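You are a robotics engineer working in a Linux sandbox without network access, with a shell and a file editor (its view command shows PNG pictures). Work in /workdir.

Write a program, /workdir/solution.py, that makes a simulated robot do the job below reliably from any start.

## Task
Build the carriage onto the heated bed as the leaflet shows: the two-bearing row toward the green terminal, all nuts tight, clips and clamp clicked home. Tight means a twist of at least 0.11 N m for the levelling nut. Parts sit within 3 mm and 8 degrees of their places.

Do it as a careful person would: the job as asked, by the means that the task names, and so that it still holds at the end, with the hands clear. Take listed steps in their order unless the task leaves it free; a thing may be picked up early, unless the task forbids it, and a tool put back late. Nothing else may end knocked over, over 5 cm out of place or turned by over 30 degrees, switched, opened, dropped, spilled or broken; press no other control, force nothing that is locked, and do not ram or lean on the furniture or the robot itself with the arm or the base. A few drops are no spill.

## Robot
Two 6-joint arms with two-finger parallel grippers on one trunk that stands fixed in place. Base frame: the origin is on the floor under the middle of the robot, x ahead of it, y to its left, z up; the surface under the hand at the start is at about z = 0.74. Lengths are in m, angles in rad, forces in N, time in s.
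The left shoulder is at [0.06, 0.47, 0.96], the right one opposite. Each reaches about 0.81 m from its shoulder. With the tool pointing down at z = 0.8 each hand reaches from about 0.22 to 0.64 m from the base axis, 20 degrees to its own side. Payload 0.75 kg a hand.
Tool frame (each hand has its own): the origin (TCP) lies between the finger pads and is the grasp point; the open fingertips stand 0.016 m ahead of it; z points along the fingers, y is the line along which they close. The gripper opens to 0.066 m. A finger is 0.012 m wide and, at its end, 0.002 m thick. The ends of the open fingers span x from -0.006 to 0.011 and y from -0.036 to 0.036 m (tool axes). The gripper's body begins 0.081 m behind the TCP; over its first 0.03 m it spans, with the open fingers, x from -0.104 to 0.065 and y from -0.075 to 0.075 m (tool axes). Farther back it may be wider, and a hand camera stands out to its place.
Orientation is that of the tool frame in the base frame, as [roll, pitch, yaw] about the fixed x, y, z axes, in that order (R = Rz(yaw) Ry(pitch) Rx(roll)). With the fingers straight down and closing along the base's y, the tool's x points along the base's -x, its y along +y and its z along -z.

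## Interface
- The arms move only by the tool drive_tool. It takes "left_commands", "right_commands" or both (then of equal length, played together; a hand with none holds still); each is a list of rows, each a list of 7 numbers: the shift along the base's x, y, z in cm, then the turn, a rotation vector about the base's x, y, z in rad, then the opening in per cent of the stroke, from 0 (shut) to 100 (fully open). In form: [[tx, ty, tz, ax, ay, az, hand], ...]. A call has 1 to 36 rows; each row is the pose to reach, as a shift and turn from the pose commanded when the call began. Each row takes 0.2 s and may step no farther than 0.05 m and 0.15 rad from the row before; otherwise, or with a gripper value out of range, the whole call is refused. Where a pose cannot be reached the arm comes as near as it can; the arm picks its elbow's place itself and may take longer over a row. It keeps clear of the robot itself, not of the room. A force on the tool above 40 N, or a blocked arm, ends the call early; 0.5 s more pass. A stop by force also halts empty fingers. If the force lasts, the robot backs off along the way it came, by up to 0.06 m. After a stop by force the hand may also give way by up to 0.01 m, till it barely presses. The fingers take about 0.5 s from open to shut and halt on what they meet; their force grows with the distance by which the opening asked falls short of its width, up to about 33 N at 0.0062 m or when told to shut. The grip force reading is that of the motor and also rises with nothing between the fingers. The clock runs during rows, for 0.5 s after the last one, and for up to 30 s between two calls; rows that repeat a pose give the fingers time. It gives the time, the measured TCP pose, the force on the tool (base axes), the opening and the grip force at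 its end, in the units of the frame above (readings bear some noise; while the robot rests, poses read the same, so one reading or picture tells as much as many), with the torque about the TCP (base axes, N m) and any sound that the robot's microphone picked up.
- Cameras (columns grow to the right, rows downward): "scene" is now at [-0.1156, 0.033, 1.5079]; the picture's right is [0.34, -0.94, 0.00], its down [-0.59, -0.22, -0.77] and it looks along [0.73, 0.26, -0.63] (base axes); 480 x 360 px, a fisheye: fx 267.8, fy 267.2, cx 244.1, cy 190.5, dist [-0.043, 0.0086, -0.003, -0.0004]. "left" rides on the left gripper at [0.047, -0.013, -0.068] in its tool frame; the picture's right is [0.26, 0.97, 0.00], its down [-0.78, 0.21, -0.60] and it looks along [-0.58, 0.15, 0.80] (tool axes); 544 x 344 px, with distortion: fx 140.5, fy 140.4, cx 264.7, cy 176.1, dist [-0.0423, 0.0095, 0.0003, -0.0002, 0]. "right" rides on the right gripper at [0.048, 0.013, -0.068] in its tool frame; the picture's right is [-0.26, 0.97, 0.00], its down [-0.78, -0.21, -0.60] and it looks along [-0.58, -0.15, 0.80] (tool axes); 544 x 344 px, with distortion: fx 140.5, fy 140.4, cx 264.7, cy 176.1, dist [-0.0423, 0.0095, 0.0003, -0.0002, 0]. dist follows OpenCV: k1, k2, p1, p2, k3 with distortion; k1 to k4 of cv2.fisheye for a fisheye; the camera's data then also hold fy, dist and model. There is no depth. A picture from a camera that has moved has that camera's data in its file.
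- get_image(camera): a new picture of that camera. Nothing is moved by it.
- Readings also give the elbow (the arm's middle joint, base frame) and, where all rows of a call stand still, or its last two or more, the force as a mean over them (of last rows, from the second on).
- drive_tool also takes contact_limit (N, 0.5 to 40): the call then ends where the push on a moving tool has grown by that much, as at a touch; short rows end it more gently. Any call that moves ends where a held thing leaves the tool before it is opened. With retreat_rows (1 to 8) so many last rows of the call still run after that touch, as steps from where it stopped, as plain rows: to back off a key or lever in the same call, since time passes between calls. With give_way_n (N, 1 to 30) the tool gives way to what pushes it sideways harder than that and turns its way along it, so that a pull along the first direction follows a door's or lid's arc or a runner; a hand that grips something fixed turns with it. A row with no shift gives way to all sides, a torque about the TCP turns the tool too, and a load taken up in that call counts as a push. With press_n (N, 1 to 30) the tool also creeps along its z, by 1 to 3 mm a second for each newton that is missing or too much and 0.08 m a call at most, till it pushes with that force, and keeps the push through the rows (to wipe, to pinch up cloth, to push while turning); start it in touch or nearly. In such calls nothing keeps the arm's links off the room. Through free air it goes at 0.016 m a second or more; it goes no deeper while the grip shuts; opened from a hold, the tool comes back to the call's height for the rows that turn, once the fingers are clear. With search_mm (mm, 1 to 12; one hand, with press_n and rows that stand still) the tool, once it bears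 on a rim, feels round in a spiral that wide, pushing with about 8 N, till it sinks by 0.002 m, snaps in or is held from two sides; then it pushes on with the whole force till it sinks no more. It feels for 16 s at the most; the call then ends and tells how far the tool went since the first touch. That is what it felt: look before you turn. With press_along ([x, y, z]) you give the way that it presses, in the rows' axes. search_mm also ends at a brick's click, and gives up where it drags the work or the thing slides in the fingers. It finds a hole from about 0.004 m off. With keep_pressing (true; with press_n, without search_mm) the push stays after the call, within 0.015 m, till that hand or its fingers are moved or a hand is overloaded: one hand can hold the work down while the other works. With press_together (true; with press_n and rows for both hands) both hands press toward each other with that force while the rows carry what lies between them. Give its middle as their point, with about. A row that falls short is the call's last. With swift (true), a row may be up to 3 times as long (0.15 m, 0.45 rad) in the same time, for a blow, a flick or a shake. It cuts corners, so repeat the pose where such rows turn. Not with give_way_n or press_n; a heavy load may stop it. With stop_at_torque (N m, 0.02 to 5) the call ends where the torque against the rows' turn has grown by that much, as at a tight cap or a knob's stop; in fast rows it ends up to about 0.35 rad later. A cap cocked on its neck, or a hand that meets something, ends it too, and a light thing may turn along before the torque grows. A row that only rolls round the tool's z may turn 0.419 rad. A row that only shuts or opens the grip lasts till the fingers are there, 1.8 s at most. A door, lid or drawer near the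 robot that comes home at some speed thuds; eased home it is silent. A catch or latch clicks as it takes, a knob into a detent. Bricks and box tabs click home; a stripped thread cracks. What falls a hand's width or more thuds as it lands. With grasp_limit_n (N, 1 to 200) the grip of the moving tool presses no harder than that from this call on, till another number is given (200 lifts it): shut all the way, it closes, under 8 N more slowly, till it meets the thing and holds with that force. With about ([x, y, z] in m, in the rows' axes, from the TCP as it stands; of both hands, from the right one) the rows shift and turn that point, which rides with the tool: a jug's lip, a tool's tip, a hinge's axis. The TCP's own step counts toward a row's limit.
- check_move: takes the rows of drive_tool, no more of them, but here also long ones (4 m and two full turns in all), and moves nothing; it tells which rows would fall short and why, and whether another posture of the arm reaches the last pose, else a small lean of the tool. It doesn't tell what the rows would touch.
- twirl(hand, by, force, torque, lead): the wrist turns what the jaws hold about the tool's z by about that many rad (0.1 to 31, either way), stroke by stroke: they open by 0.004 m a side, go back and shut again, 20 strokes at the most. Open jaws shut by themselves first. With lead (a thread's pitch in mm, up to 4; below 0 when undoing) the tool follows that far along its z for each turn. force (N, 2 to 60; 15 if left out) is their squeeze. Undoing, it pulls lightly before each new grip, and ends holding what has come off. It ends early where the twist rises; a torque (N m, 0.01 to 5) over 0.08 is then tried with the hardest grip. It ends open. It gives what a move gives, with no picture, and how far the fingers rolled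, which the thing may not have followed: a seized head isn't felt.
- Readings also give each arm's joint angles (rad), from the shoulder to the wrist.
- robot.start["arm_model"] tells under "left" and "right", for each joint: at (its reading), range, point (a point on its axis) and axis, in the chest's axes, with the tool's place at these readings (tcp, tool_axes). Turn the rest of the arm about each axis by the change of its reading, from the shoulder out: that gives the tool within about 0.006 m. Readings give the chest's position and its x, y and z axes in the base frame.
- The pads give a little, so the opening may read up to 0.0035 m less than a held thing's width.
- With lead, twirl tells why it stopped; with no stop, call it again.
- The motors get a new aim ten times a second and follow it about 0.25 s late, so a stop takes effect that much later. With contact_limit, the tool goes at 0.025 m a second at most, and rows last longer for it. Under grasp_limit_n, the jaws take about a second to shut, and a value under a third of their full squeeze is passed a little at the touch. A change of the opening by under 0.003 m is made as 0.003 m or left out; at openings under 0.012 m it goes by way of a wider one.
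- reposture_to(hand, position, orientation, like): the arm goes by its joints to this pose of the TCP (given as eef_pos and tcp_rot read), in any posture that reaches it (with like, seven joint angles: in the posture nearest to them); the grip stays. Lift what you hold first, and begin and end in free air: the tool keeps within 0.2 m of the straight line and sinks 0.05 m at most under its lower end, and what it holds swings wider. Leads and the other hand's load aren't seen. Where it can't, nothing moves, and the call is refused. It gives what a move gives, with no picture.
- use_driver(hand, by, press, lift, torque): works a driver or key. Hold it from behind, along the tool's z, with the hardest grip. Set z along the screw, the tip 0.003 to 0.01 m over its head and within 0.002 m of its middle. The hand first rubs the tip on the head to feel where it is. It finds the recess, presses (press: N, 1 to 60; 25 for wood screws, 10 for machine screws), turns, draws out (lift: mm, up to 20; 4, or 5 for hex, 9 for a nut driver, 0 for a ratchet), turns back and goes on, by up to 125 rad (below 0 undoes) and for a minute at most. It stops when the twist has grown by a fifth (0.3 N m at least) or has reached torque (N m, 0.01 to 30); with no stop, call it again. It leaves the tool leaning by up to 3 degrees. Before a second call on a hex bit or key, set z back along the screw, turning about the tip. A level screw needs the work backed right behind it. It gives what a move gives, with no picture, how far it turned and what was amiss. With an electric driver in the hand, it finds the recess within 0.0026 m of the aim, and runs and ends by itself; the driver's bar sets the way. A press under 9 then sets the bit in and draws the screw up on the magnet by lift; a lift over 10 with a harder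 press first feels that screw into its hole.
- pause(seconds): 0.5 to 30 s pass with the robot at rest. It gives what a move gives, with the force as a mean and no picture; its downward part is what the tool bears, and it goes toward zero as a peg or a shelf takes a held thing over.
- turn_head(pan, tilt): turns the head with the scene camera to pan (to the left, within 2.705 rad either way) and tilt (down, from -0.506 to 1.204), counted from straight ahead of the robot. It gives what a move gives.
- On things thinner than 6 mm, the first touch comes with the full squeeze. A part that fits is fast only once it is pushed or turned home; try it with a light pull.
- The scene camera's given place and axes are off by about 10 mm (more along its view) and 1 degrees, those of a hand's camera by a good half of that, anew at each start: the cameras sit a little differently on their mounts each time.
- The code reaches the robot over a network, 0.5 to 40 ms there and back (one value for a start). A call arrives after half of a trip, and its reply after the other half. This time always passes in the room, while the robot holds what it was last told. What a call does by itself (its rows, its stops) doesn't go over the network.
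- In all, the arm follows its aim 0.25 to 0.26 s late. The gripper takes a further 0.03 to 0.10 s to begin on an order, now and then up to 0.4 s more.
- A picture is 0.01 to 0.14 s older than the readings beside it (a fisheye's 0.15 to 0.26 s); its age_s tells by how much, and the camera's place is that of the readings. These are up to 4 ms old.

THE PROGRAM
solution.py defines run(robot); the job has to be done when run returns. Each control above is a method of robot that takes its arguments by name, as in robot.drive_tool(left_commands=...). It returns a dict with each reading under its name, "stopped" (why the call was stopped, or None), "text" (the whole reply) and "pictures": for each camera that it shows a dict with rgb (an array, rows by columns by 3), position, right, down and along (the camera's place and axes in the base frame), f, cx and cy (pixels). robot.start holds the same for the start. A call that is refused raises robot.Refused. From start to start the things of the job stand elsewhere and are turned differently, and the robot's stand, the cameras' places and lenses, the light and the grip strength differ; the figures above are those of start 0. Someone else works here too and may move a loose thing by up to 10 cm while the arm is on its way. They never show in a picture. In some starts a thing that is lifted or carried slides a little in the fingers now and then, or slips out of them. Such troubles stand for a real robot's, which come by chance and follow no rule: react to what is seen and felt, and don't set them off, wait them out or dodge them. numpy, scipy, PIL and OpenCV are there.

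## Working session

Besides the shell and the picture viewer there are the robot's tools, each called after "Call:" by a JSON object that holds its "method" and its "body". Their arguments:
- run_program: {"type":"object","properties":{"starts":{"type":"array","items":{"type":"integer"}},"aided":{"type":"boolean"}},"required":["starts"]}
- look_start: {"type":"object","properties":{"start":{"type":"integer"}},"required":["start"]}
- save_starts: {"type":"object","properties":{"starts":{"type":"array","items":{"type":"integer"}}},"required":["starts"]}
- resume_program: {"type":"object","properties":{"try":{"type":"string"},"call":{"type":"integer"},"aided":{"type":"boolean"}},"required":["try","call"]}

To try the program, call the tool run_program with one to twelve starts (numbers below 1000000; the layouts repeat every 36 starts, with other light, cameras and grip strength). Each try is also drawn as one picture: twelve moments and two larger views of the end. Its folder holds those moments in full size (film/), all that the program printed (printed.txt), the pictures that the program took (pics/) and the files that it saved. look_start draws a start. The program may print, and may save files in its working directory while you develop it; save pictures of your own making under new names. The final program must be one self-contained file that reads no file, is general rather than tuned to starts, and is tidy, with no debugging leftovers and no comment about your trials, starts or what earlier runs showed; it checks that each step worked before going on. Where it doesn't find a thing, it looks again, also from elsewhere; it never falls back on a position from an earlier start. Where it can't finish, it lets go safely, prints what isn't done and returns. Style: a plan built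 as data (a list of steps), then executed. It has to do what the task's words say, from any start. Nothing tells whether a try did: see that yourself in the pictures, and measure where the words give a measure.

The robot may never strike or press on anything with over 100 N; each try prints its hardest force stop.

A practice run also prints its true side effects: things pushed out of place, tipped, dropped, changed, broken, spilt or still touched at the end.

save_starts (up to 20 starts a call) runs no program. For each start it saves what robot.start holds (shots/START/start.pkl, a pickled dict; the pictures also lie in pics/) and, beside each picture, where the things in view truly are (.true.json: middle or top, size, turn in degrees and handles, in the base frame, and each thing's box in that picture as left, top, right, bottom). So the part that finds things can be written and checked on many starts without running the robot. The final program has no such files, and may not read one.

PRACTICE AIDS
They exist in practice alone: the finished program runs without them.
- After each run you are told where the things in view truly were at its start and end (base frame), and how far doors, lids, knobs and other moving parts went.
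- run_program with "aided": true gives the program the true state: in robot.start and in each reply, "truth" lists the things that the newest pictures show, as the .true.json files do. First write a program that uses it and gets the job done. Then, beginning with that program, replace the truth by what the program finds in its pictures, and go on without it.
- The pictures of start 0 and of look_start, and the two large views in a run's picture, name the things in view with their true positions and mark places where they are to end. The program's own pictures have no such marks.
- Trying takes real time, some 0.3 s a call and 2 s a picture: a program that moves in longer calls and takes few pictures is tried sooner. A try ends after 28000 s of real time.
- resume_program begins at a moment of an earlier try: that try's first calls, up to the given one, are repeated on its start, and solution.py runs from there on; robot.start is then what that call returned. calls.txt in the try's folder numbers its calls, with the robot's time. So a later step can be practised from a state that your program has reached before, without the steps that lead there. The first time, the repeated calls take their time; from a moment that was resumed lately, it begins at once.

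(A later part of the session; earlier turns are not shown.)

```bash
cd /workdir; head -c 28000 src/f_job.py
```

```text
# ---------------------------------------------------------------- the work

# For the left arm, mirrored for the right: x, y, z, the camera's heading, the lean and its heading.
VIEWS = [(0.36, 0.3, 0.87, 0.8, 0, 0), (0.38, 0.2, 0.86, 0, 0, 0), (0.40, 0.2, 0.86, 0, -0.4, 0),
         (0.40, 0.15, 0.86, 1.5, 0.4, 1.5), (0.40, 0.15, 0.86, 1.5, 0.5, -1.5), (0.38, 0.05, 0.86, 1.3, 0, 0),
         (0.38, 0.05, 0.86, 0, 0, 0), (0.5, 0, 0.86, 0.6, 0.55, -0.8), (0.5, 0, 0.86, -0.8, 0.55, -0.8),
         (0.56, 0.05, 0.86, -2, 0.6, -0.7), (0.45, 0.2, 0.86, -3, 0, 0), (0.38, 0.2, 0.86, -1.5, 0, 0)]
SEEK = [np.zeros(3)] + [radius * heading(2 * np.pi * k / count + QUARTER) for radius, count in ((0.0013, 6), (0.0026, 12))
                        for k in np.arange(count).reshape(2, -1).T.ravel()]
NUT_HEIGHT, NUT_OPENING, NUT_FORCE, NUT_STROKE, NUT_TWIST = 0.0415, 0.052, 12, 2.85, 0.22
GRID = np.dstack([Map.XY, 0 * Map.X + TABLE])


class Job:
    def __init__(self, robot):
        self.robot, self.bench = robot, None
        self.arms = [Arm(robot, side) for side in ("right", "left")]

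    # ------------------------------------------------------------ looking

    def park(self, arm):
        rest = tool_pose((0.25, 0.38 * arm.sign, 0.99), 0)
        if norm(arm.pose.p - rest.p) > 0.03:
            arm.travel(rest)

    def use(self, arm):
        self.park(self.arms[self.arms[0] is arm])
        return arm

    def look(self, arm):
        return arm.look(self.bench.mat)

    def tour(self, arm, mat):
        """Pictures of the arm's half of the table."""
        low, high = mat.p[1] + 0.03, mat.p[1] + MAT_SIZE[1] - 0.03
        poses = [tool_pose((x, np.clip(arm.sign * y, low, high), z), arm.sign * yaw, lean, arm.sign * toward)
                 for x, y, z, yaw, lean, toward in VIEWS]
        for x, inset, yaw in ((0.3, 0.15, -0.2), (0.31, 0.03, 0), (0.18, 0.03, 0.3), (0.05, 0.03, 0)):
            point = mat @ [x, MAT_SIZE[1] / 2 + arm.sign * (MAT_SIZE[1] / 2 - inset), 0.125]
            leaning = (tool_pose(point, arm.sign * yaw, lean, arm.outward(point)) for lean in (0, 0.2, 0.4, 0.6))
            poses += [pose for pose in leaning if arm.slack(pose) > 0.2][:1]
        self.use(arm).opening, shots = STROKE, []
        for pose in poses:
            arm.travel(pose, rest=1)
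            shots.append(arm.look(mat))
        self.park(arm)
        return shots

    def get_ready(self):
        """Find the mat, gauge the arms on its lines and take stock."""
        for arm in self.arms:
            self.park(arm)
        for pan, tilt in ((0, 0.9), (0.3, 0.8), (-0.3, 0.8)):
            self.robot.turn_head(pan=pan, tilt=tilt)
            mat = find_mat(Shot(self.robot.get_image(camera="scene")["pictures"]["scene"]))
            if mat:
                break
        else:
            raise Trouble("the mat is not in sight")
        shots = {arm.side: self.tour(arm, mat) for arm in self.arms}
        mat, share = calibrate([arm.rig for arm in self.arms], shots, mat)
        say("mat", mat.p, mat.yaw, share)  #D
        if share < 0.6:
            raise Trouble("the arms could not be gauged on the mat")
        self.bench = Bench(mat)
        self.robot.keep("survey", shots)  #D
        self.take_stock(sum(shots.values(), []))

    def find_board(self, board, shots, last, tops):
        """A board's pose: where it was last, or else wherever it shows."""
        if last:
            pose, share = board.fit(shots, last, leeway(0.005, 0, 0, 0.05))
            say("board again", board.name, mm(pose.p - last.p), round(share, 2))  #D
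            if share > 0.45:
                return pose
        for top in tops:
            guess, match = board.locate(Map.mosaic(shots, top)[0], self.bench.on_mat(GRID, 0.02))
            if guess:
                pose, share = board.fit(shots, flat(*guess.p[:2], guess.yaw, top), leeway(0.01, 0, 0, 0.1))
                say("board", board.name, mm(pose.p), np.degrees(pose.yaw).round(1), round(match, 2), round(share, 2))  #D
                if share > 0.3:
                    return pose
        raise Trouble(f"the {board.name} is not in sight")

    def take_stock(self, shots):
        """Find the bed, the plate, the rack and all loose parts."""
        bench = self.bench
        if bench.mounted(PLATE):
            bench.shift_base(PLATE, self.find_board(PLATE, shots, bench.plate.pose, [bench.plate.pose.p[2]]))
        else:
            bed = self.find_board(BED, shots, bench.bed, [BED.top])
            bench.bed = bench.bed or bed
            bench.shift_base(BED, bed)
            bench.plate = Part(PLATE, self.find_board(PLATE, shots, bench.plate and bench.plate.pose, [PLATE.top]))
            bench.rest = bench.rest or bench.plate.pose
        bench.rack = self.find_board(RACK, shots, bench.rack, [RACK.top])
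        bench.parts = bench.mounted() + ([] if bench.mounted(PLATE) else [bench.plate])
        mosaic = Map.mosaic(shots, TABLE + 0.01)[0]
        beyond = bench.on_mat(GRID - bench.mat.R[:, 0] * 0.08, 0.045) & (blurred(woodiness(mosaic), 10) > 0.3)
        region = bench.on_mat(GRID + bench.mat.R[:, 0] * 0.04, 0.045) | beyond
        for kind in KINDS:
            wanted = kind.count - len(bench.mounted(kind))
            known = [(part.pose.p, part.kind.radius + 0.005) for part in bench.parts if part.kind in KINDS]
            found = []
            if kind is BEARING:
                found = [kind.fit(clearest(shots, pose.p, 0.015, 4), pose, leeway(0.002, 0, 0, 0))
                         for pose in (bench.rack @ seat for seat in RACK_SEATS)]
                found = sorted(found, key=lambda t: -t[1])
            else:
                for rests in (kind.rests[:1], kind.rests):
                    if wanted and sum(fit > 0.9 for _, fit in found) < wanted:
                        found = find_parts(kind, shots, mosaic, region, known, rests)
            say("stock", kind.name, wanted, [(round(f, 2), *mm(p.p)[:2], self.robot.off(kind, p.p)) for p, f in found])  #D
            bench.parts += [Part(kind, pose) for pose, _ in found[:wanted]]

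    def inspect(self, part):
        """Tell the clamp's socket from its slot by close looks at both."""
        relief, shots = Relief(self.bench.mat, self.bench.solids()), []
        along = np.arctan2(part.pose.R[1, 2], part.pose.R[0, 2])
        for yaw in (along, along + np.pi):
            poses = [tool_pose(part.pose.p + 0.03 * UP, yaw + aside, lean) @ Pose(-TIP)
                     for aside in (0, 0.5, -0.5) for lean in (0.7, 0.5, 0.25, 0, -0.3, -0.6)]
            cost, arm, pose = min(((arm.strain(pose) + relief.crowding(pose, fingers(0.05)) + 0.05 * (i % 6) + 0.2 * (i > 5), arm, pose)
                                   for arm in self.arms for i, pose in enumerate(poses)), key=lambda option: option[0])
            if cost < np.inf:
                self.use(arm).opening = 0.05
                arm.travel(pose, rest=1)
                shots.append(self.look(arm))
        ways = [part.pose, part.pose @ Pose(R=rot_y(np.pi))]
        fits = [[CLAMP.fit([shot], pose, sliding(CLAMP, pose))[1] for shot in shots] for pose in ways]
        say("inspect", np.round(fits, 4).tolist(), [self.robot.askew(CLAMP, pose) for pose in ways])  #D
        if np.max(fits, initial=0) < 0.8:
            raise Trouble("the clamp is no longer where it was")
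        part.pose, part.inspected = ways[np.argmin(np.log(1.001 - np.array(fits)).sum(1))], True

    def check_hold(self, arm, shot):
        """See where the part sits in the fingers."""
        kind, tool = arm.load.kind, arm.pose
        motions = np.array([np.r_[0.003 * np.cross(tool.R[:, 1], UP), 0, 0, 0], np.r_[0.002 * tool.R[:, 1], 0, 0, 0],
                            np.r_[0.0012 * UP, 0, 0, 0]])
        pose, fit = kind.fit([shot], tool @ arm.hold, leeway(0.002, 0.001, 0.02, 0.02) if kind is PLATE else motions)
        say(f"  [{self.robot.n}] hold", kind.name, round(fit, 2), mm(pose.p - (tool @ arm.hold).p), "w", arm.width, self.robot.off(kind, pose.p))  #D
        if arm.width < 0.002 or fit < 0.4 and kind is not BEARING:
            raise Trouble(f"the {kind.name} is not in the fingers as it should be")
        if kind is not BEARING:
            arm.hold = tool.inv() @ pose
        shot.hide(pose @ kind.points)

    def check_base(self, board, shots):
        """See where the bed or the mounted plate is."""
        bench = self.bench
        for shot, part in product(shots, bench.mounted()):
            for points in [part.kind.points] if part.kind is not PLATE else PLATE_SLABS if board is BED else []:
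                shot.hide(part.pose @ points)
        last = bench.bed if board is BED else bench.plate.pose
        pose, share = board.fit(shots, last, leeway(0.003, 0, 0, 0.02), (6, 4, 3, 2))
        say(f"  [{self.robot.n}] base", board.name, round(share, 2), mm(pose.p - last.p), np.degrees(wrap(pose.yaw - last.yaw)).round(2), self.robot.off(board, pose.p))  #D
        if share < 0.35:
            raise Trouble(f"the {board.name} is no longer where it was")
        if board is BED:
            bench.bed = pose
        else:
            bench.plate.pose = pose

    # ------------------------------------------------------------ taking and setting down

    def take(self, part, move):
        arm, kind, hold = self.use(move.arm), part.kind, move.pick.inv() @ part.pose
        say(f"[{self.robot.n}] take", kind.name, arm.side, mm(part.pose.p), round(move.cost, 2), "leans", lean_of(move.pick), lean_of(move.place))  #D
        arm.opening = move.grasp.opening
        arm.travel(move.pick.raised(0.06))
        arm.rehearse(move.pick.raised(0.045))
        shot = self.look(arm)
        pose, fit = kind.fit([shot], part.pose, leeway(0.004, 0, 0, 0.03) if kind is PLATE else sliding(kind, part.pose))
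        say(f"  [{self.robot.n}] hover", round(fit, 2), mm(pose.p - part.pose.p), self.robot.off(kind, pose.p))  #D
        if kind is BEARING and norm(self.bench.rack.p - part.pose.p) < 0.05:
            rack, fit = RACK.fit([shot], self.bench.rack, leeway(0.003, 0, 0, 0.03), (6, 4, 3, 2))
            pose = min((rack @ seat for seat in RACK_SEATS), key=lambda seat: norm(seat.p - part.pose.p))
            say("    rack", round(fit, 2), mm(pose.p - part.pose.p), self.robot.off(kind, pose.p))  #D
        if fit < (0.4 if kind in (PLATE, BEARING) else 0.8):
            raise Trouble(f"a {kind.name} is no longer where it was")
        part.pose, goal = pose, pose @ hold.inv()
        arm.dip(goal, 0.024)
        show(arm, goal, "down")  #D
        if arm.pose.p[2] > goal.p[2] + 0.004:
            raise Trouble(f"the fingers did not get down beside a {kind.name}")
        if abs(arm.grip(0, FITTINGS[kind].force) - move.grasp.width) > 0.004:
            show(arm, goal, "bad grip")  #D
            raise Trouble(f"the grip on a {kind.name} failed")
        x, _, z = arm.pose.inv() @ pose.p
        arm.load, arm.hold = part, Pose((x, hold.p[1], z), hold.R)
        arm.move(arm.pose.raised(0.02), above(arm.pose), step=0.015)

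    def let_go(self, arm):
        arm.grip(min(STROKE, arm.width + NARROW))
        arm.load = None
        arm.move(arm.pose.raised(0.012), step=0.006)

    def set_down(self, arm, pose):
        part, goal = arm.load, pose @ arm.hold.inv()
        arm.travel(goal.raised(0.03))
        arm.rehearse(goal.raised(0.012))
        arm.dip(goal, 0.008)
        show(arm, goal, "set down")  #D
        part.pose, part.moves = pose.shifted((arm.pose.p - goal.p) * [1, 1, 0]), part.moves + 1
        self.let_go(arm)

    def shift(self, part, move):
        """Take a part and set it down elsewhere."""
        if move.arm is None:
            raise Trouble(f"no way was found to move a {part.kind.name}")
        pose = move.place @ move.pick.inv() @ part.pose
        self.take(part, move)
        self.set_down(move.arm, pose)

    # ------------------------------------------------------------ the bed

    def draw_bed(self):
        """Clear a way and draw the bed to where its nuts can be turned from above."""
        bench = self.bench
        for _ in range(3):
            if screw_reach(bench.bed).max() < UPRIGHT_REACH + 0.003:
                return
            haul, planned = plan_haul(self.arms, bench), bench.bed
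            say("haul", mm(haul.path[-1].p), np.degrees(haul.path[-1].yaw).round(), [lean_of(g[0]) for g in haul.grips])  #D
            for part in in_the_way(bench, haul.path):
                picks = ways_to_take(self.arms, bench, part)
                self.shift(part, plan_set_down(self.arms, bench, part, picks, keep_free=reserved(haul.path)))
            self.lead_bed(haul, planned)
        raise Trouble("the bed did not come within reach")

    def lead_bed(self, haul, planned):
        starts = []
        for arm, tools in zip(self.arms, haul.grips):
            arm.opening = 0.02
            arm.travel(above(tools[0]).shifted([0, 0.09 * arm.sign, 0.02]))
        for arm, tools in zip(self.arms, haul.grips):
            arm.move(above(tools[0]))
            arm.rehearse(tools[0].raised(0.03))
            self.check_base(BED, [self.look(arm)])
            starts.append(self.bench.bed @ planned.inv() @ tools[0])
            arm.dip(starts[-1], 0.018)
            show(arm, starts[-1], "at screw")  #D
        for arm in self.arms:
            if not 0.0015 < arm.grip(0, 15) < 0.008:
                raise Trouble("the grip on a screw of the bed failed")
        paths = {arm: [arm.joints_for(a.toward(b, share)) + arm.bias for a, b in zip([start] + tools[1:], tools[1:]) for share in (0.5, 1)]
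                 for arm, start, tools in zip(self.arms, starts, haul.grips)}
        for _ in range(2):
            aims = {arm: arm.aims(paths[arm]) for arm in self.arms}
            count = max(map(len, aims.values()))
            stopped = drive(self.robot, {arm: rows + rows[-1:] * (count - len(rows)) for arm, rows in aims.items()})
            for arm, tools in zip(self.arms, haul.grips): show(arm, tools[-1], "hauled")  #D
            if stopped:
                raise Trouble(f"the bed did not follow: {stopped}")
            paths = {arm: [paths[arm][-1] + arm.joints_for(tools[-1]) - arm.joints] for arm, tools in zip(self.arms, haul.grips)}
        for arm in self.arms:
            arm.relax()
            arm.grip(0.016)
        self.bench.shift_base(BED, haul.path[-1])
        shots = []
        for arm in self.arms:
            arm.move(above(arm.pose), rest=1)
            shots.append(self.look(arm))
        self.bench.shift_base(BED, self.find_board(BED, shots, self.bench.bed, [BED.top]))
        for arm in self.arms:
            arm.move(arm.pose.shifted([0, 0.09 * arm.sign, 0.02]))

    # ------------------------------------------------------------ mounting

    def mount(self, kind, count):
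        """Go on until that many parts of a kind are mounted."""
        bench = self.bench
        for _ in range(8):
            if len(bench.mounted(kind)) >= count:
                return
            for part in bench.loose(kind) if kind is CLAMP else []:
                if not part.inspected:
                    self.inspect(part)
            part, move, seat = plan_mounting(self.arms, bench, kind)
            if seat is None:
                self.shift(part, move)
                continue
            way_round = bench.seat(kind, seat).inv() @ move.place @ move.pick.inv() @ part.pose
            if kind is PLATE:
                self.use(move.arm).travel(above(move.place), rest=1)
                self.check_base(BED, [self.look(move.arm)])
            self.take(part, move)
            self.insert(move.arm, seat, way_round)
        raise Trouble(f"no {kind.name} came to lie so that it could be mounted")

    def insert(self, arm, seat, way_round):
        bench, part = self.bench, arm.load
        kind, fitting = part.kind, FITTINGS[part.kind]

        def tool(height):
            return (bench.seat(kind, seat) @ way_round).raised(height) @ arm.hold.inv()

        def height():
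            return (arm.pose @ arm.hold).p[2] - bench.seat(kind, seat).p[2]

        arm.travel(above(tool(fitting.rim + 0.03)), rest=1, step=0.02 if kind is PLATE else 0.03)
        shots = [self.look(arm)]
        shots[0].hide(arm.pose @ arm.hold @ kind.points)
        arm.rehearse(tool(fitting.rim + 0.008), 2)
        shots.append(self.look(arm))
        self.check_hold(arm, shots[1])
        if kind is not PLATE:
            self.check_base(fitting.base, shots)
        arm.sounds, unloaded = "", arm.force[2]
        for offset in SEEK:
            arm.dip(tool(fitting.rim - 0.006).shifted(offset), 0.010)
            say(f"  [{self.robot.n}] tap", mm(offset)[:2], "h", mm(height()), "xy", mm(arm.pose.p - tool(0).p)[:2], "F", (arm.force[2] - unloaded).round(1), self.robot.gap(kind, seat))  #D
            if height() < fitting.rim - 0.003:
                if fitting.rim > 0.006:
                    arm.lower(tool(-0.001).shifted(offset))
                    say(f"  [{self.robot.n}] low h", mm(height()), "F", (arm.force[2] - unloaded).round(1), self.robot.gap(kind, seat))  #D
                if height() < 0.0035 and (not fitting.clicks or self.press_home(arm, unloaded)):
                    break
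                arm.move(tool(fitting.rim + 0.008), step=0.006)
        else:
            raise Trouble(f"a {kind.name} did not go onto its seat")
        self.let_go(arm)
        part.pose, part.seat = bench.seat(kind, seat), seat
        arm.move(arm.pose.raised(0.035), rest=1)
        self.check_seated(part, [self.look(arm)])

    def press_home(self, arm, unloaded):
        """Press harder step by step until the part clicks; gives whether it did."""
        for _ in range(10):
            if arm.sounds or arm.force[2] - unloaded > 28 or arm.press(4):
                break
            say(f"  [{self.robot.n}] press F", (arm.force[2] - unloaded).round(1), mm(arm.pose.p), arm.sounds)  #D
        arm.relax()
        return max(map(arm.sounds.rfind, ("snap", "click"))) > arm.sounds.rfind("pop")

    def check_seated(self, part, shots):
        kind = part.kind
        pose, fit = kind.fit(shots, part.pose, leeway(0.003, 0.001, 0, 0.02) if kind is PLATE else leeway(0.004, 0, 0, 0))
        say(f"  [{self.robot.n}] seated", kind.name, round(fit, 2), mm(pose.p - part.pose.p), self.robot.gap(kind, part.seat))  #D
        if kind is not BEARING and (fit < 0.4 or norm(pose.p - part.pose.p) > 0.004):
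            part.seat = None
            raise Trouble(f"a {kind.name} does not sit on its seat")
        if kind is PLATE:
            part.pose = pose

    # ------------------------------------------------------------ tightening

    def tighten(self, seat):
        """Turn a nut down stroke by stroke, until the twist at the wrist shows that it is tight."""
        nut = next(part for part in self.bench.mounted(NUT) if part.seat == seat)
        if nut.tight:
            return
        self.draw_bed()
        arm = self.use(min(self.arms, key=lambda arm: norm((nut.pose.p - SHOULDER[arm.side])[:2])))

        def tool():
            upright = tool_pose((*nut.pose.p[:2], self.bench.bed.p[2] + NUT_HEIGHT), 0)
            return arm.rig.tool(arm.joints_for(upright) * (1 - ROLL) - NUT_STROKE * ROLL)

        arm.opening, twists = NUT_OPENING, []
        arm.travel(tool().raised(0.04))
        arm.rehearse(tool().raised(0.024))
        for stroke in range(16):
            pose, fit = NUT.fit([self.look(arm)], nut.pose, sliding(NUT, nut.pose))
            if fit < 0.7:
                raise Trouble("a nut is no longer where it was")
            nut.pose = pose
            if norm(arm.pose.p - tool().p) > 0.0015:
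                arm.dip(tool(), 0.006 if stroke else 0.018)
            arm.relax(0.3)
            show(arm, tool(), f"stroke {stroke} fit {fit:.2f}")  #D
            arm.grip(0, NUT_FORCE)
            stopped = arm.roll(NUT_STROKE, stop_at_torque=0.15)
            free = np.median(twists or [0.1])
            say(f"  [{self.robot.n}] rolled", arm.joints[5].round(2), "twist", arm.twist.round(2), "free", round(free, 2), mm(arm.pose.p - tool().p), arm.width, self.robot.gap(NUT, seat))  #D
            twists += [] if stopped else [arm.twist]
            while stopped and arm.twist - free < NUT_TWIST and arm.aim[5] < NUT_STROKE - 0.1:
                arm.roll(arm.aim[5] + 0.15)
                say(f"  [{self.robot.n}] creep", arm.joints[5].round(2), "twist", arm.twist.round(2), self.robot.gap(NUT, seat))  #D
            lowest = self.bench.seat(NUT, seat).p[2] - NUT_TRAVEL
            nut.pose.p[2] = max(lowest, nut.pose.p[2] - (arm.joints[5] + NUT_STROKE) * 0.0007 / (2 * np.pi))
            nut.tight = arm.twist - free >= NUT_TWIST and nut.pose.p[2] < lowest + 0.0012
            arm.grip(NUT_OPENING)
            if nut.tight:
                arm.move(arm.pose.raised(0.03), step=0.01)
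                return
            arm.roll(-NUT_STROKE)
        raise Trouble("a nut did not come tight")

    # ------------------------------------------------------------ finishing, and starting afresh after trouble

    def finish(self):
        """Look the carriage over and take the hands away."""
        bench, shots = self.bench, []
        for arm in self.arms:
            self.use(arm).opening = STROKE
            outward = arm.outward(bench.bed.p)
            for aside in (-0.7, 0.7):
                arm.travel(tool_pose(bench.bed.p - 0.04 * heading(outward) + 0.08 * UP, outward + aside, 0.3, outward), rest=1)
                shots.append(self.look(arm))
            self.park(arm)
        for part in bench.mounted():
            if part.kind is not SPACER:
                self.check_seated(part, shots)

    def clear_hands(self):
        """Set down what is held, open the fingers and take the arms away."""
        for arm in self.arms:
            arm.relax()
            if arm.load and arm.width > 0.002:
                self.put_back(arm)
            elif arm.opening < arm.width or arm.opening == 0:
                self.let_go(arm)
            arm.load = None
            arm.move(above(arm.pose))
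        for arm in self.arms:
            self.park(arm)

    def put_back(self, arm):
        self.set_down(arm, arm.load.pose)

    def recover(self):
        self.clear_hands()
        if self.bench:
            self.take_stock([shot for arm in self.arms for shot in self.tour(arm, self.bench.mat)])


PLAN = [("look over the table", Job.get_ready),
        ("draw the bed within reach", Job.draw_bed),
        *[(f"put on spacer {n}", Job.mount, SPACER, n) for n in (1, 2, 3, 4)],
        ("put on the plate", Job.mount, PLATE, 1),
        *[(f"put on nut {n}", Job.mount, NUT, n) for n in (1, 2, 3, 4)],
        *[(f"tighten nut {seat + 1}", Job.tighten, seat) for seat in (0, 2, 1, 3)],
        *[(f"lay in bearing {n}", Job.mount, BEARING, n) for n in (1, 2, 3)],
        *[(f"click home clip {n}", Job.mount, CLIP, n) for n in (1, 2, 3)],
        ("click home the belt clamp", Job.mount, CLAMP, 1),
        ("check the carriage", Job.finish)]
ATTEMPTS = 4


def run(robot):
    robot = Rec(robot)  #D
    job = robot.restored() or Job(robot)  #D
    #F job = Job(robot)
    for number, (title, action, *details) in enumerate(PLAN):
        if number < robot.first: continue  #D
        robot.checkpoint(job, number, title)  #D
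        if number >= robot.last: return robot.save()  #D
        for attempt in range(ATTEMPTS):
            try:
                if attempt:
                    job.recover()
                action(job, *details)
                break
            except (Trouble, robot.Refused) as trouble:
                print(f"{title}: {trouble}")
                say(f"TROUBLE [{robot.n}] {title}: {trouble}")  #D
                if robot.strict: return robot.save()  #D
        else:
            try:
                job.clear_hands()
            except (Trouble, robot.Refused) as trouble:
                print(f"the hands could not be taken away: {trouble}")
            print("Not done:", "; ".join(step[0] for step in PLAN[number:]))
            return robot.save()  #D
            #F return
    print("The carriage is built.")
    robot.save()  #D
```

```bash
cd /workdir; cat build.py dev/harness.py dev/h.py dev/t_v.py; cat dev/x3.py; ls runs | tail -30; du -sh runs; df -h . | tail -1
```

```text
import sys,glob,base64,re
# build.py final | build.py [ck=file] [last=N] [strict=1]
src='\n\n\n'.join(open(f).read().strip('\n') for f in sorted(glob.glob('/workdir/src/*.py')))+'\n'
if sys.argv[1:]==['final']:
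    src=re.sub(r'#F ','',''.join(l for l in src.splitlines(True) if not l.rstrip().endswith('#D')))
else:
    o=dict(a.split('=') for a in sys.argv[1:]);ck=o.pop('ck',None);extra=o.pop('x',None)
    src+='\n\nOPT=%r\nCK=%r\n'%({k:int(v) for k,v in o.items()},base64.b64encode(open(ck,'rb').read()) if ck else None)+open('/workdir/dev/harness.py').read()
    if extra: src+=open(extra).read()
open('/workdir/solution.py','w').write(src)
compile(src,'solution.py','exec')
# ---- development harness
import pickle, time, os, io, base64, traceback
np.set_printoptions(precision=4, suppress=True, linewidth=200, legacy='1.25')
def say(*a):
    with open('say.txt','a') as f: print(*a,file=f)
def mm(v): return (np.array(v)*1000).round(1)
def lean_of(T): return round(float(np.arccos(min(1,-T.R[2,2]))*np.sign(-T.R[2,0])),2)
def show(arm,goal,tag=''):
    P=arm.pose; say(f'  [{arm.robot.n}] {tag} {arm.side[0]} miss',mm(goal.p-P.p),np.degrees(norm(vector_of(goal.R@P.R.T))).round(1),'F',arm.force,'w',arm.width)
def _make(name): return object.__new__(globals()[name])
def _tuple(name,v): return globals()[name](*v)
SINGLE=['SPACER','NUT','BEARING','CLIP','CLAMP','BED','PLATE','RACK']
CLASSES=['Pose','Arm','Job','Bench','Part','Calibration','Shot']
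def freeze(o):
    class P(pickle.Pickler):
        def persistent_id(s,x):
            if type(x).__name__=='Rec': return 'robot'
            for n in SINGLE+CLASSES+['_make']:
                if x is globals()[n]: return n
        def reducer_override(s,x):
            if type(x).__name__ in CLASSES:
                d=dict(x.__dict__)
                if type(x).__name__=='Shot':
                    d['raw']=x.raw.astype(np.uint8);d['rgb']=x.rgb.astype(np.float16);d.pop('ridges',None)
                return _make,(type(x).__name__,),d
            return NotImplemented
    b=io.BytesIO();P(b).dump(o);return b.getvalue()
def thaw(b,robot=None):
    class U(pickle.Unpickler):
        def persistent_load(s,n): return robot if n=='robot' else globals()[n]
    return U(io.BytesIO(b)).load()
NAMES={'spacer':'spacer','nut':'nut','bearing':'linear bearing','clip':'clip','clamp':'clamp','bed':'bed','plate':'plate','rack':'zzz'}
REC=[]
class Rec:
    def __init__(s, robot):
        REC.append(s)
        s.r=robot; s.start=robot.start; s.Refused=robot.Refused; s.log=[]; s.n=0; s.truth=robot.start.get('truth') or []; s.t0=time.time()
        s.first=0; s.last=OPT.get('last',99); s.strict=OPT.get('strict',0); s.job=None; s.clock=0
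    def __getattr__(s, name):
        if name.startswith('__'): raise AttributeError(name)
        def call(**kw):
            r=getattr(s.r,name)(**kw); s.n+=1
            if r.get('truth'): s.truth=r['truth']
            s.clock=r.get('clock',s.clock)
            if name=='get_image' and s.job and s.job.bench and kw['camera']!='scene':
                arm=[a for a in s.job.arms if a.side==kw['camera']][0]
                s.log.append((s.n,kw['camera'],arm.joints,arm.width,r['pictures'][kw['camera']],r.get('truth')))
            return r
        return call
    def restored(s):
        if not CK: return None
        s.n,s.first,job=thaw(base64.b64decode(CK),s)
        for a in job.arms: a.take(s.start)
        return job
    def checkpoint(s,job,number,title):
        s.job=job; open(f'ck{number}.pkl','wb').write(freeze((s.n,number,job))); say(f'== {number} {title} call {s.n} t {s.clock:.0f} real {time.time()-s.t0:.0f}'); s.flush()
    def keep(s,name,o): open(name+'.pkl','wb').write(freeze(o))
    def flush(s):
        with open('looks.pkl','ab') as f:
            for l in s.log: pickle.dump(l,f)
        s.log=[]
    def save(s):
        s.flush(); say(f'END call {s.n} t {s.clock:.0f} real {time.time()-s.t0:.0f}')
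    def near(s,name,p):
        t=[t for t in s.truth if t['name'].endswith(NAMES[name])]
        return min(t,key=lambda t:norm(np.array(t['centre'])-p)) if t else None
    def off(s,kind,p):
        t=s.near(kind.name,p)
        return '' if not t else 'T'+str(((np.array(t['centre'])-p)*1000).round().astype(int))+(f"t{t['tilt']}" if t['tilt'] else '')
    def askew(s,kind,pose):
        t=s.near(kind.name,pose.p)
        return None if not t else round(float(np.degrees(wrap(np.arctan2(-pose.R[1,2],-pose.R[0,2])-np.radians(t['yaw']+90)))))
    def gap(s,kind,seat):
        b=s.near('bed',np.zeros(3))
        if not b: return ''
        f=FITTINGS[kind];S=flat(*b['centre'][:2],np.radians(b['yaw']),BED.top+(0.022 if f.base is PLATE else 0))@f.seats[seat]
        t=s.near(kind.name,S.p)
        return '' if not t else 'G'+str(((np.array(t['centre'])-S.p)*1000).round().astype(int))+f" t{t['tilt']} y{t['yaw']:.0f}"

_run=run
def run(robot):
    try: _run(robot)
    except Exception:
        say(traceback.format_exc()); print('CRASH',traceback.format_exc().splitlines()[-1])
        if REC: REC[-1].save()
"""load sources + harness for offline work"""
import sys,os;sys.path.insert(0,'/workdir/dev')
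import m
G=m.__dict__;G['OPT']={};G['CK']=None;exec(open('/workdir/dev/harness.py').read(),G)
G['say']=print
globals().update({k:v for k,v in G.items() if not k.startswith('__')})
sys.path.insert(0,'/workdir');import tl,json
def load(f,robot=None):
    o=thaw(open(f,'rb').read(),robot)
    return o
def survey(run):
    S=load(f'/workdir/runs/{run}/survey.pkl')
    for s in S:
        for sh in S[s]: sh.raw=sh.raw.astype(np.float32);sh.rgb=sh.rgb.astype(np.float32)
    return S
class Dummy(Rec):
    def __init__(s,truth=()): s.truth=list(truth);s.n=0
def looks(run,job,lo=0,hi=1e9):
    out={}
    with open(f'/workdir/runs/{run}/looks.pkl','rb') as f:
        while 1:
            try: n,side,q,w,pic,truth=pickle.load(f)
            except EOFError: break
            if not lo<=n<=hi: continue
            arm=[a for a in job.arms if a.side==side][0]
            sh=Shot(pic,arm.rig.camera(q),q);sh.tool=arm.rig.tool(q);sh.side=side;sh.truth=truth;sh.width=w
            for sg in(-1,1): sh.hide(sh.tool@finger(w,sg))
            sh.balance(job.bench.mat);out[n]=sh
    return out
def job_of(run,k): return load(f'/workdir/runs/{run}/ck{k}.pkl',Dummy())[2]
from h import *
# t_v.py run:ck:lo:hi ... shows raw looks
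ims=[]
for a in sys.argv[1:]:
    run,k,lo,hi=a.split(':');j=job_of(run,int(k))
    for n,sh in looks(run,j,int(lo),int(hi)).items():
        im=np.clip(sh.rgb,0,255).astype(np.uint8).copy();cv2.putText(im,f'{run} {n} {sh.side}',(5,15),0,0.5,(255,255,0));ims.append(im)
tile(ims,3)

def _run(robot):
    robot=Rec(robot);job=robot.restored();robot.job=job;bench=job.bench
    job.use(job.arms[1]);_take=Arm.take
    def take(s,r): _take(s,r);s.torque=np.array(r[s.side+'_ft_torque']);s.gf=r[s.side+'_grasp_force']
    Arm.take=take
    for seat in (2,):
        nut=next(p for p in bench.mounted(NUT) if p.seat==seat)
        arm=job.use(min(job.arms,key=lambda arm:norm((nut.pose.p-SHOULDER[arm.side])[:2])))
        H=0
        def tool(q5=-NUT_STROKE):
            upright=tool_pose((*nut.pose.p[:2],bench.bed.p[2]+NUT_HEIGHT+H),0)
            return arm.rig.tool(arm.joints_for(upright)*(1-ROLL)+q5*ROLL)
        def rep(tag):
            b=robot.near('bed',np.zeros(3));n=robot.near('nut',nut.pose.p)
            say(f'{tag} q5 {np.degrees(arm.joints[5]):.0f}',mm(arm.pose.p-tool().p),mm(arm.pose.R[:2,2]).round(),arm.width,arm.gf,f'tw {arm.twist:.2f}',arm.force,arm.torque[:2],'nut',n['yaw'],n['centre'][2],n['tilt'],'bed',b['centre'],b['yaw'],b['tilt'])
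            return b['yaw']
        arm.opening=NUT_OPENING;arm.travel(tool().raised(0.04));arm.rehearse(tool().raised(0.024));done=False
        for k,(H,F) in enumerate(((0.005,200),(0.005,200),(0.002,200),(-0.002,20),(-0.002,200),(0.003,200),(0.003,200),(0.003,200))):
            if k: arm.grip(NUT_OPENING);arm.roll(-NUT_STROKE)
            nut.pose,fit=NUT.fit([job.look(arm)],nut.pose,sliding(NUT,nut.pose))
            if norm(arm.pose.p-tool().p)>0.0015: arm.dip(tool(),0.006 if k else 0.018)
            arm.relax(0.3);arm.grip(0,F);y=rep(f'GRIP {H} {F}')
            while arm.aim[5]<NUT_STROKE-0.05:
                st=arm.roll(min(NUT_STROKE,arm.aim[5]+1.15))
                if abs(rep('  ')-y)>4 or arm.twist>0.35: break
                if st: return robot.save()
            nut.pose.p[2]=max(0.7745,nut.pose.p[2]-0.00011*(arm.aim[5]+NUT_STROKE))
        arm.grip(NUT_OPENING);rep('open');arm.move(arm.pose.raised(0.03),step=0.01)
    robot.save()
024_start7
025_start7
026_start7
027_start7
028_start7
029_start7
030_start7
031_start0
031_start1
031_start10
031_start11
031_start13
031_start7
032_start0
032_start1
032_start10
032_start11
032_start13
032_start7
033_start0
033_start10
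033_start13
033_start2
033_start3
033_start4
033_start5
033_start7
034_start4
035_start4
036_start4
3.2G	runs
/dev/vda        252G  4.7G   77G   6% /
```

```bash
cd /workdir; cat runs/033_start4/say.txt | cut -c1-170 | head -150
```

```text
== 0 look over the table call 0 t 0 real 0
mat [ 0.2943 -0.1989  0.74  ] 0.008664947538053585 0.9813242784380306
board bed [536.9  68.  743. ] -89.5 0.86 0.92
board plate [538.  297.7 757.2] -89.2 0.89 0.91
board rack [ 373.4 -109.1  744.5] 34.5 0.91 0.81
stock nut 4 [(0.99, 348.3, -214.3, 'T[ 1 -2  0]'), (0.99, 523.7, -157.6, 'T[ 1 -2  0]'), (0.99, 613.6, -239.6, 'T[ 1 -4  0]'), (0.99, 336.9, 127.7, 'T[ 4 -1  0]')]
stock spacer 4 [(0.97, 366.1, -4.4, 'T[ 3 -2  0]'), (0.96, 453.1, 186.6, 'T[-31 -30   0]'), (0.96, 389.4, 362.2, 'T[ 6 -1  0]'), (0.95, 418.2, 159.3, 'T[ 4 -2  0]')]
stock clip 3 [(0.98, 354.2, 56.5, 'T[ 3 -1  0]t90'), (0.98, 373.7, 245.1, 'T[ 4 -1  0]t90'), (0.98, 310.0, 247.5, 'T[ 5 -1  0]t90')]
stock clamp 1 [(0.97, 656.6, 136.3, '')]
stock bearing 3 [(0.93, 340.0, -132.1, 'T[ 2 -1  0]t90'), (0.92, 373.4, -109.1, 'T[ 2 -1  0]t90'), (0.88, 406.7, -86.0, 'T[ 1 -2  0]t90')]
== 1 draw the bed within reach call 70 t 95 real 166
haul [370. 120. 743.] -90.0 [-0.45, -0.25]
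[70] take nut left [336.9 127.7 748.5] 0.94 leans 0.0 0.0
  [73] hover 0.99 [0.3 0.4 0. ] T[ 4 -1  0]
  [74] down l miss [0.9 0.6 0. ] 0.3 F [-1.  -1.   3.2] w 0.054
  [80] set down l miss [-0.3  0.7  0.2] 0.2 F [-8.3 14.7  3.5] w 0.0386
[83] take spacer right [366.1  -4.4 749. ] 0.9 leans 0.0 0.0
  [86] hover 0.97 [ 0.4 -0.3  0. ] T[ 3 -1  0]
  [87] down r miss [0.3 0.5 0.1] 0.2 F [-0.1 -0.9  2.6] w 0.03
  [92] set down r miss [ 1.4 -1.5 -0.4] 0.2 F [-5.9 -4.9  3.4] w 0.0134
[95] take spacer left [453.1 186.6 749. ] 0.9 leans 0.0 0.0
  [98] hover 0.97 [0.1 0.4 0. ] T[ 4 -2  0]
  [99] down l miss [-2.2 -0.6 -2.6] 0.3 F [ 1.2 -2.   2.8] w 0.0296
  [104] set down l miss [ 0.7 -0.1 -0.3] 0.1 F [ 1.  -1.   2.4] w 0.0141
[106] take spacer left [418.2 159.3 749. ] 0.98 leans -0.2 -0.2
  [109] hover 0.97 [-0.5 -0.2  0. ] T[ 4 -2  0]
  [110] down l miss [-0.8  0.2 -0.9] 0.3 F [ 0.5 -1.4  2.6] w 0.03
  [115] set down l miss [-0.1  0.5  0.1] 0.2 F [-6.6 10.4  2.6] w 0.0139
[118] take clip right [354.2  56.5 747. ] 0.94 leans 0.2 0.2
  [121] hover 0.98 [ 0.1 -0.3  0. ] T[ 3 -1  0]t90
  [122] down r miss [ 0.  -0.5 -0.1] 0.5 F [-0.5  0.1  2.6] w 0.0443
  [127] set down r miss [-0.1  2.2 -0.8] 0.4 F [-6.2 -5.7  5.7] w 0.0286
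[130] take clip left [373.7 245.1 747. ] 0.9 leans -0.0 -0.0
  [133] hover 0.99 [-0.2  0.4  0. ] T[ 4 -1  0]t90
  [134] down l miss [ 0.5 -1.4  0. ] 0.2 F [ 1.6 -0.4  2.5] w 0.0389
  [139] set down l miss [-0.8  0.  -1.5] 0.3 F [ 1.5 -1.7  2.3] w 0.0225
  [146] base bed 0.71 [ 0.3 -0.1  0. ] 0.35 T[ 3 -3 17]
  [147] at screw r miss [0.5 4.  3.9] 0.8 F [-5.9 -4.4  3.1] w 0.0195
  [150] base bed 0.81 [-0.4 -0.   0. ] -0.21 T[ 3 -3 17]
  [151] at screw l miss [ 0.4 -0.8  1.7] 0.5 F [-2.1  1.8  3.2] w 0.0204
  [154] hauled r miss [-2.4  2.8  4.2] 0.2 F [ 5.7  9.3 -5.1] w 0.0032
  [154] hauled l miss [ 0.2 -0.4  0.1] 0.3 F [ 5.5 -7.2 -6.6] w 0.0032
  [155] hauled r miss [-0.4  2.8  1.9] 1.1 F [ 0.6 -2.2 -7. ] w 0.0032
  [155] hauled l miss [ 1.  -0.6 -0.1] 0.4 F [ 2.  -3.6 -5.1] w 0.0032
board again bed [-0.3  0.3  0. ] 0.83
== 2 put on spacer 1 call 165 t 304 real 390
[166] take spacer left [429.3 290.1 749. ] 0.09 leans -0.2 -0.2
  [169] hover 0.97 [-0.3  0.8  0. ] T[ 5 -2  0]
  [170] down l miss [ 0.9 -2.5  1.7] 0.8 F [-4.6  2.9  1.9] w 0.0302
  [177] hold spacer 0.95 [-0.1  0.3 -0.5] w 0.0139 T[ 4 -2  2]t2
  [177] base bed 0.92 [-1.1 -0.6  0. ] -0.04 T[ 4 -1 17]
  [178] tap [0. 0.] h 35.5 xy [ 0.9 -1.7] F 4.6 G[ 0 -2 37] t2 y9
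  [179] tap [0.  1.3] h 31.4 xy [1.5 1.1] F -1.0 G[ 1  0 33] t1 y9
  [180] low h 0.6 F 0.5 G[0 0 2] t1 y9
  [184] seated spacer 0.85 [1.6 0.7 0. ] G[0 0 1] t0 y9
== 3 put on spacer 2 call 184 t 333 real 422
[184] take spacer left [389.4 362.2 749. ] 0.09 leans -0.2 -0.2
  [187] hover 0.97 [-0.1  0.3  0. ] T[ 6 -1  0]
  [188] down l miss [ 1.2 -0.3  0.7] 0.6 F [-3.8  0.5  2.4] w 0.0298
  [195] hold spacer 0.96 [ 0.7 -1.2 -0.5] w 0.0141 T[4 0 1]t1
  [195] base bed 0.62 [0.9 0.1 0. ] 0.19 T[ 4 -1 17]
  [196] tap [0. 0.] h 34.7 xy [ 1.  -0.9] F 6.6 G[ 1 -1 36] t1 y97
  [197] tap [0.  1.3] h 32.1 xy [-0.4  0.6] F -0.8 G[ 0  0 33] t1 y97
  [198] low h 0.2 F 0.2 G[0 1 1] t1 y97
  [202] seated spacer 0.88 [0.6 0.7 0. ] G[0 1 1] t0 y97
== 4 put on spacer 3 call 202 t 357 real 453
[203] take spacer right [ 448.6 -148.5  749. ] 0.09 leans -0.2 -0.2
  [206] hover 0.96 [-0.8  0.2  0. ] T[ 1 -2  0]
  [207] down r miss [-0.5 -1.6 -0.8] 0.6 F [1.1 0.2 3.1] w 0.0302
  [214] hold spacer 0.96 [ 1.   0.4 -0.2] w 0.0132 T[ 2 -1  0]t1
  [214] base bed 0.88 [0.3 0.7 0. ] -0.41 T[ 3 -2 17]
  [215] tap [0. 0.] h 36.6 xy [2.6 1.9] F 4.6 G[ 2  2 37] t1 y-24
  [216] tap [0.  1.3] h 36.5 xy [1.8 3.1] F 5.8 G[ 1  4 37] t1 y-24
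  [217] tap [-0.  -1.3] h 33.7 xy [-0.6  0.1] F 0.2 G[-1  1 34] t1 y-24
  [218] low h 2.0 F -0.2 G[0 1 3] t1 y-24
  [222] seated spacer 0.81 [-0.5 -0.5  0. ] G[0 0 1] t0 y-21
== 5 put on spacer 4 call 222 t 388 real 493
[223] take spacer left [380.1 -40.5 749. ] 0.09 leans -0.2 -0.2
  [226] hover 0.98 [ 0.7 -0.1  0. ] T[ 2 -1  0]
  [227] down l miss [ 1.4 -3.8  3.8] 0.7 F [-6.8 10.8  4.4] w 0.03
  [234] hold spacer 0.94 [ 0.3 -2.3  1.5] w 0.0137 T[ 5 -1  5]t8
  [234] base bed 0.78 [-0.8  0.7  0. ] 0.06 T[ 4 -2 17]
  [235] tap [0. 0.] h 34.0 xy [-0.3 -1.8] F 0.1 G[ 0 -1 39] t8 y22
  [236] low h 2.3 F 1.4 G[0 0 7] t5 y22
  [240] seated spacer 0.84 [ 0.7 -0.2  0. ] G[1 0 1] t0 y20
== 6 put on the plate call 240 t 421 real 528
  [242] base bed 0.91 [ 0.6 -0.8  0. ] 0.41 T[ 3 -1 17]
[242] take plate left [538.  297.7 757.2] 0.39 leans -0.2 -0.2
  [245] hover 0.75 [-0.2  4.2  0. ] T[ 5 -7  5]
  [246] down l miss [ 0.7 -0.6  0.6] 0.6 F [ 1.7 -1.8  3.6] w 0.0149
  [253] hold plate 0.87 [ 0.2 -3.1 -0.7] w 0.0044 T[ 3 -2  6]
  [254] tap [0. 0.] h 13.4 xy [-0.4 -0.1] F 0.8 G[ 0  0 19] t2 y-90
  [255] low h 0.6 F 2.0 G[ 0 -1  6] t1 y-90
  [259] seated plate 1.0 [-0.  -0.5 -0.5] G[ 0 -1  5] t0 y-90
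== 7 put on nut 1 call 259 t 448 real 558
[260] take nut right [ 523.7 -157.6  748.5] 0.09 leans -0.2 -0.2
  [263] hover 0.98 [ 0.5 -0.2  0. ] T[ 1 -2  0]
  [264] down r miss [-1.1  1.   0.6] 0.2 F [1.  0.5 1.6] w 0.0544
  [271] hold nut 0.98 [-0.   0.2  0.7] w 0.0384 T[ 2 -1  0]t1
  [271] base bed 0.89 [0.7 0.5 0. ] -0.13 T[ 3 -2 17]
  [272] tap [0. 0.] h 4.8 xy [-0.6 -0.2] F 0.6 G[0 0 5] t1 y-74
  [273] low h -0.1 F 1.5 G[0 0 0] t0 y-73
  [277] seated nut 0.99 [-1.1 -0.3  0. ] G[0 0 0] t0 y-72
== 8 put on nut 2 call 277 t 477 real 588
[278] take nut left [330.3 -50.7 748.5] 0.09 leans -0.2 -0.2
  [281] hover 0.99 [ 0.9 -0.   0. ] T[ 2 -1  0]
  [282] down l miss [ 0.3 -0.1 -2. ] 0.4 F [ 1.5 -2.5  2.8] w 0.0536
  [289] hold nut 0.98 [-0.2 -0.   0.2] w 0.0389 T[ 5 -2  0]t1
  [289] base bed 0.95 [-1.4 -1.   0. ] -0.11 T[ 4 -1 17]
  [290] tap [0. 0.] h 4.5 xy [0.2 0.5] F 0.4 G[0 0 4] t1 y29
  [291] low h -0.1 F 1.7 G[0 0 0] t0 y29
  [295] seated nut 0.99 [0.2 0.7 0. ] G[0 0 0] t0 y29
== 9 put on nut 3 call 295 t 514 real 625
[296] take nut right [ 348.3 -214.3  748.5] 0.16 leans -0.4 -0.4
  [299] hover 0.99 [-0.3 -0.4  0. ] T[ 1 -1  0]
  [300] down r miss [-0.3 -0.4 -1.5] 0.5 F [-6.  -5.9  1.9] w 0.0542
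  [307] hold nut 0.98 [-0.4 -0.2  0.6] w 0.0386 T[ 2 -2  0]t1
  [307] base bed 0.84 [0.2 0.6 0. ] -0.09 T[ 4 -2 17]
  [308] tap [0. 0.] h 8.2 xy [0.5 0.2] F 1.9 G[-1  0  8] t1 y-106
  [309] tap [0.  1.3] h 9.1 xy [1.8 3.1] F 5.3 G[0 3 9] t2 y-106
  [310] tap [-0.  -1.3] h 5.2 xy [1.  0.2] F 0.9 G[0 0 5] t2 y-106
  [311] low h 1.5 F 0.2 G[0 0 1] t1 y-106
  [315] seated nut 0.98 [0.7 0.2 0. ] G[0 0 0] t0 y-106
== 10 put on nut 4 call 315 t 545 real 658
[315] take nut right [ 613.6 -239.6  748.5] 0.49 leans -0.6 -0.6
  [318] hover 0.99 [ 0.7 -1.   0. ] T[ 1 -3  0]
  [319] down r miss [-0.  -0.7 -0.3] 0.3 F [-10.7  -7.5   3.8] w 0.0536
   joint route right [ 0.5556  0.9467  0.9178 -0.5445  1.2296 -1.5194] [1.1135 1.0612 0.6949 0.3958 0.8589 2.6176]
  [327] hold nut 0.94 [0.1 0.7 1.4] w 0.0378 T[ 5 -2  0]t2
  [327] base bed 0.94 [0.6 0.1 0. ] 0.3 T[ 3 -2 17]
  [328] tap [0. 0.] h 9.1 xy [3.5 0.1] F 4.5 G[4 0 9] t2 y-30
  [329] tap [0.  1.3] h 4.6 xy [ 0.  -0.3] F 1.5 G[0 0 5] t2 y-30
  [330] low h -0.8 F 2.1 G[0 0 0] t0 y-29
  [334] seated nut 0.98 [-0.9 -0.7  0. ] G[0 0 0] t0 y-30
== 11 tighten nut 1 call 334 t 578 real 697
  [340] stroke 0 fit 0.99 l miss [ 2.  -1.3 -0.7] 0.2 F [ 0.9 -1.3 -0.2] w 0.0519
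  [342] rolled 2.85 twist 0.08 free 0.1 [-2.2  3.6  0.1] 0.0382 G[ 0  0 -1] t0 y2
  [346] stroke 1 fit 0.99 l miss [ 0.6  0.9 -0.3] 1.1 F [ 1.7 -1.3 -0.6] w 0.0523
  [348] rolled 2.84 twist 0.07 free 0.08 [ 0.1  0.5 -0.4] 0.0389 G[ 0  1 -1] t0 y37
  [352] stroke 2 fit 0.99 l miss [ 0.3 -0.4  0.2] 1.1 F [ 0.2 -0.2 -1.1] w 0.0519
  [354] rolled 2.84 twist 0.04 free 0.08 [-0.3  0.8 -0.3] 0.0393 G[ 0  1 -2] t0 y72
  [358] stroke 3 fit 0.99 l miss [ 0.3 -0.4  0.1] 0.4 F [ 0.3  0.  -0.7] w 0.0523
  [360] rolled 2.84 twist 0.08 free 0.07 [-0.7  0.9 -0.3] 0.0393 G[ 1  0 -3] t0 y106
  [364] stroke 4 fit 0.99 l miss [-0.3  0.6  0.2] 0.9 F [-0.2 -0.4  0.3] w 0.0523
  [366] rolled 2.85 twist 0.1 free 0.08 [ 1.8 -0.3 -0.2] 0.0382 G[ 0  0 -4] t0 y144
  [370] stroke 5 fit 0.99 l miss [-1.   0.9  0.2] 0.9 F [ 1.2 -1.2 -1.1] w 0.0523
  [372] rolled 2.84 twist 0.02 free 0.08 [ 1.5  0.2 -0.4] 0.0382 G[ 1  0 -4] t0 y180
  [376] stroke 6 fit 0.99 l miss [-1.1  0.4  0.3] 0.6 F [-1.4  0.8 -1.6] w 0.0523
   ! 378 stopped in row 13 (left hand): the torque grew by the amount asked; the commanded pose is now the measured one None True
  [378] rolled 1.82 twist -0.15 free 0.08 [ 4.3  3.2 -0.4] 0.0374 G[ 0  0 -5] t0 y-75
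```

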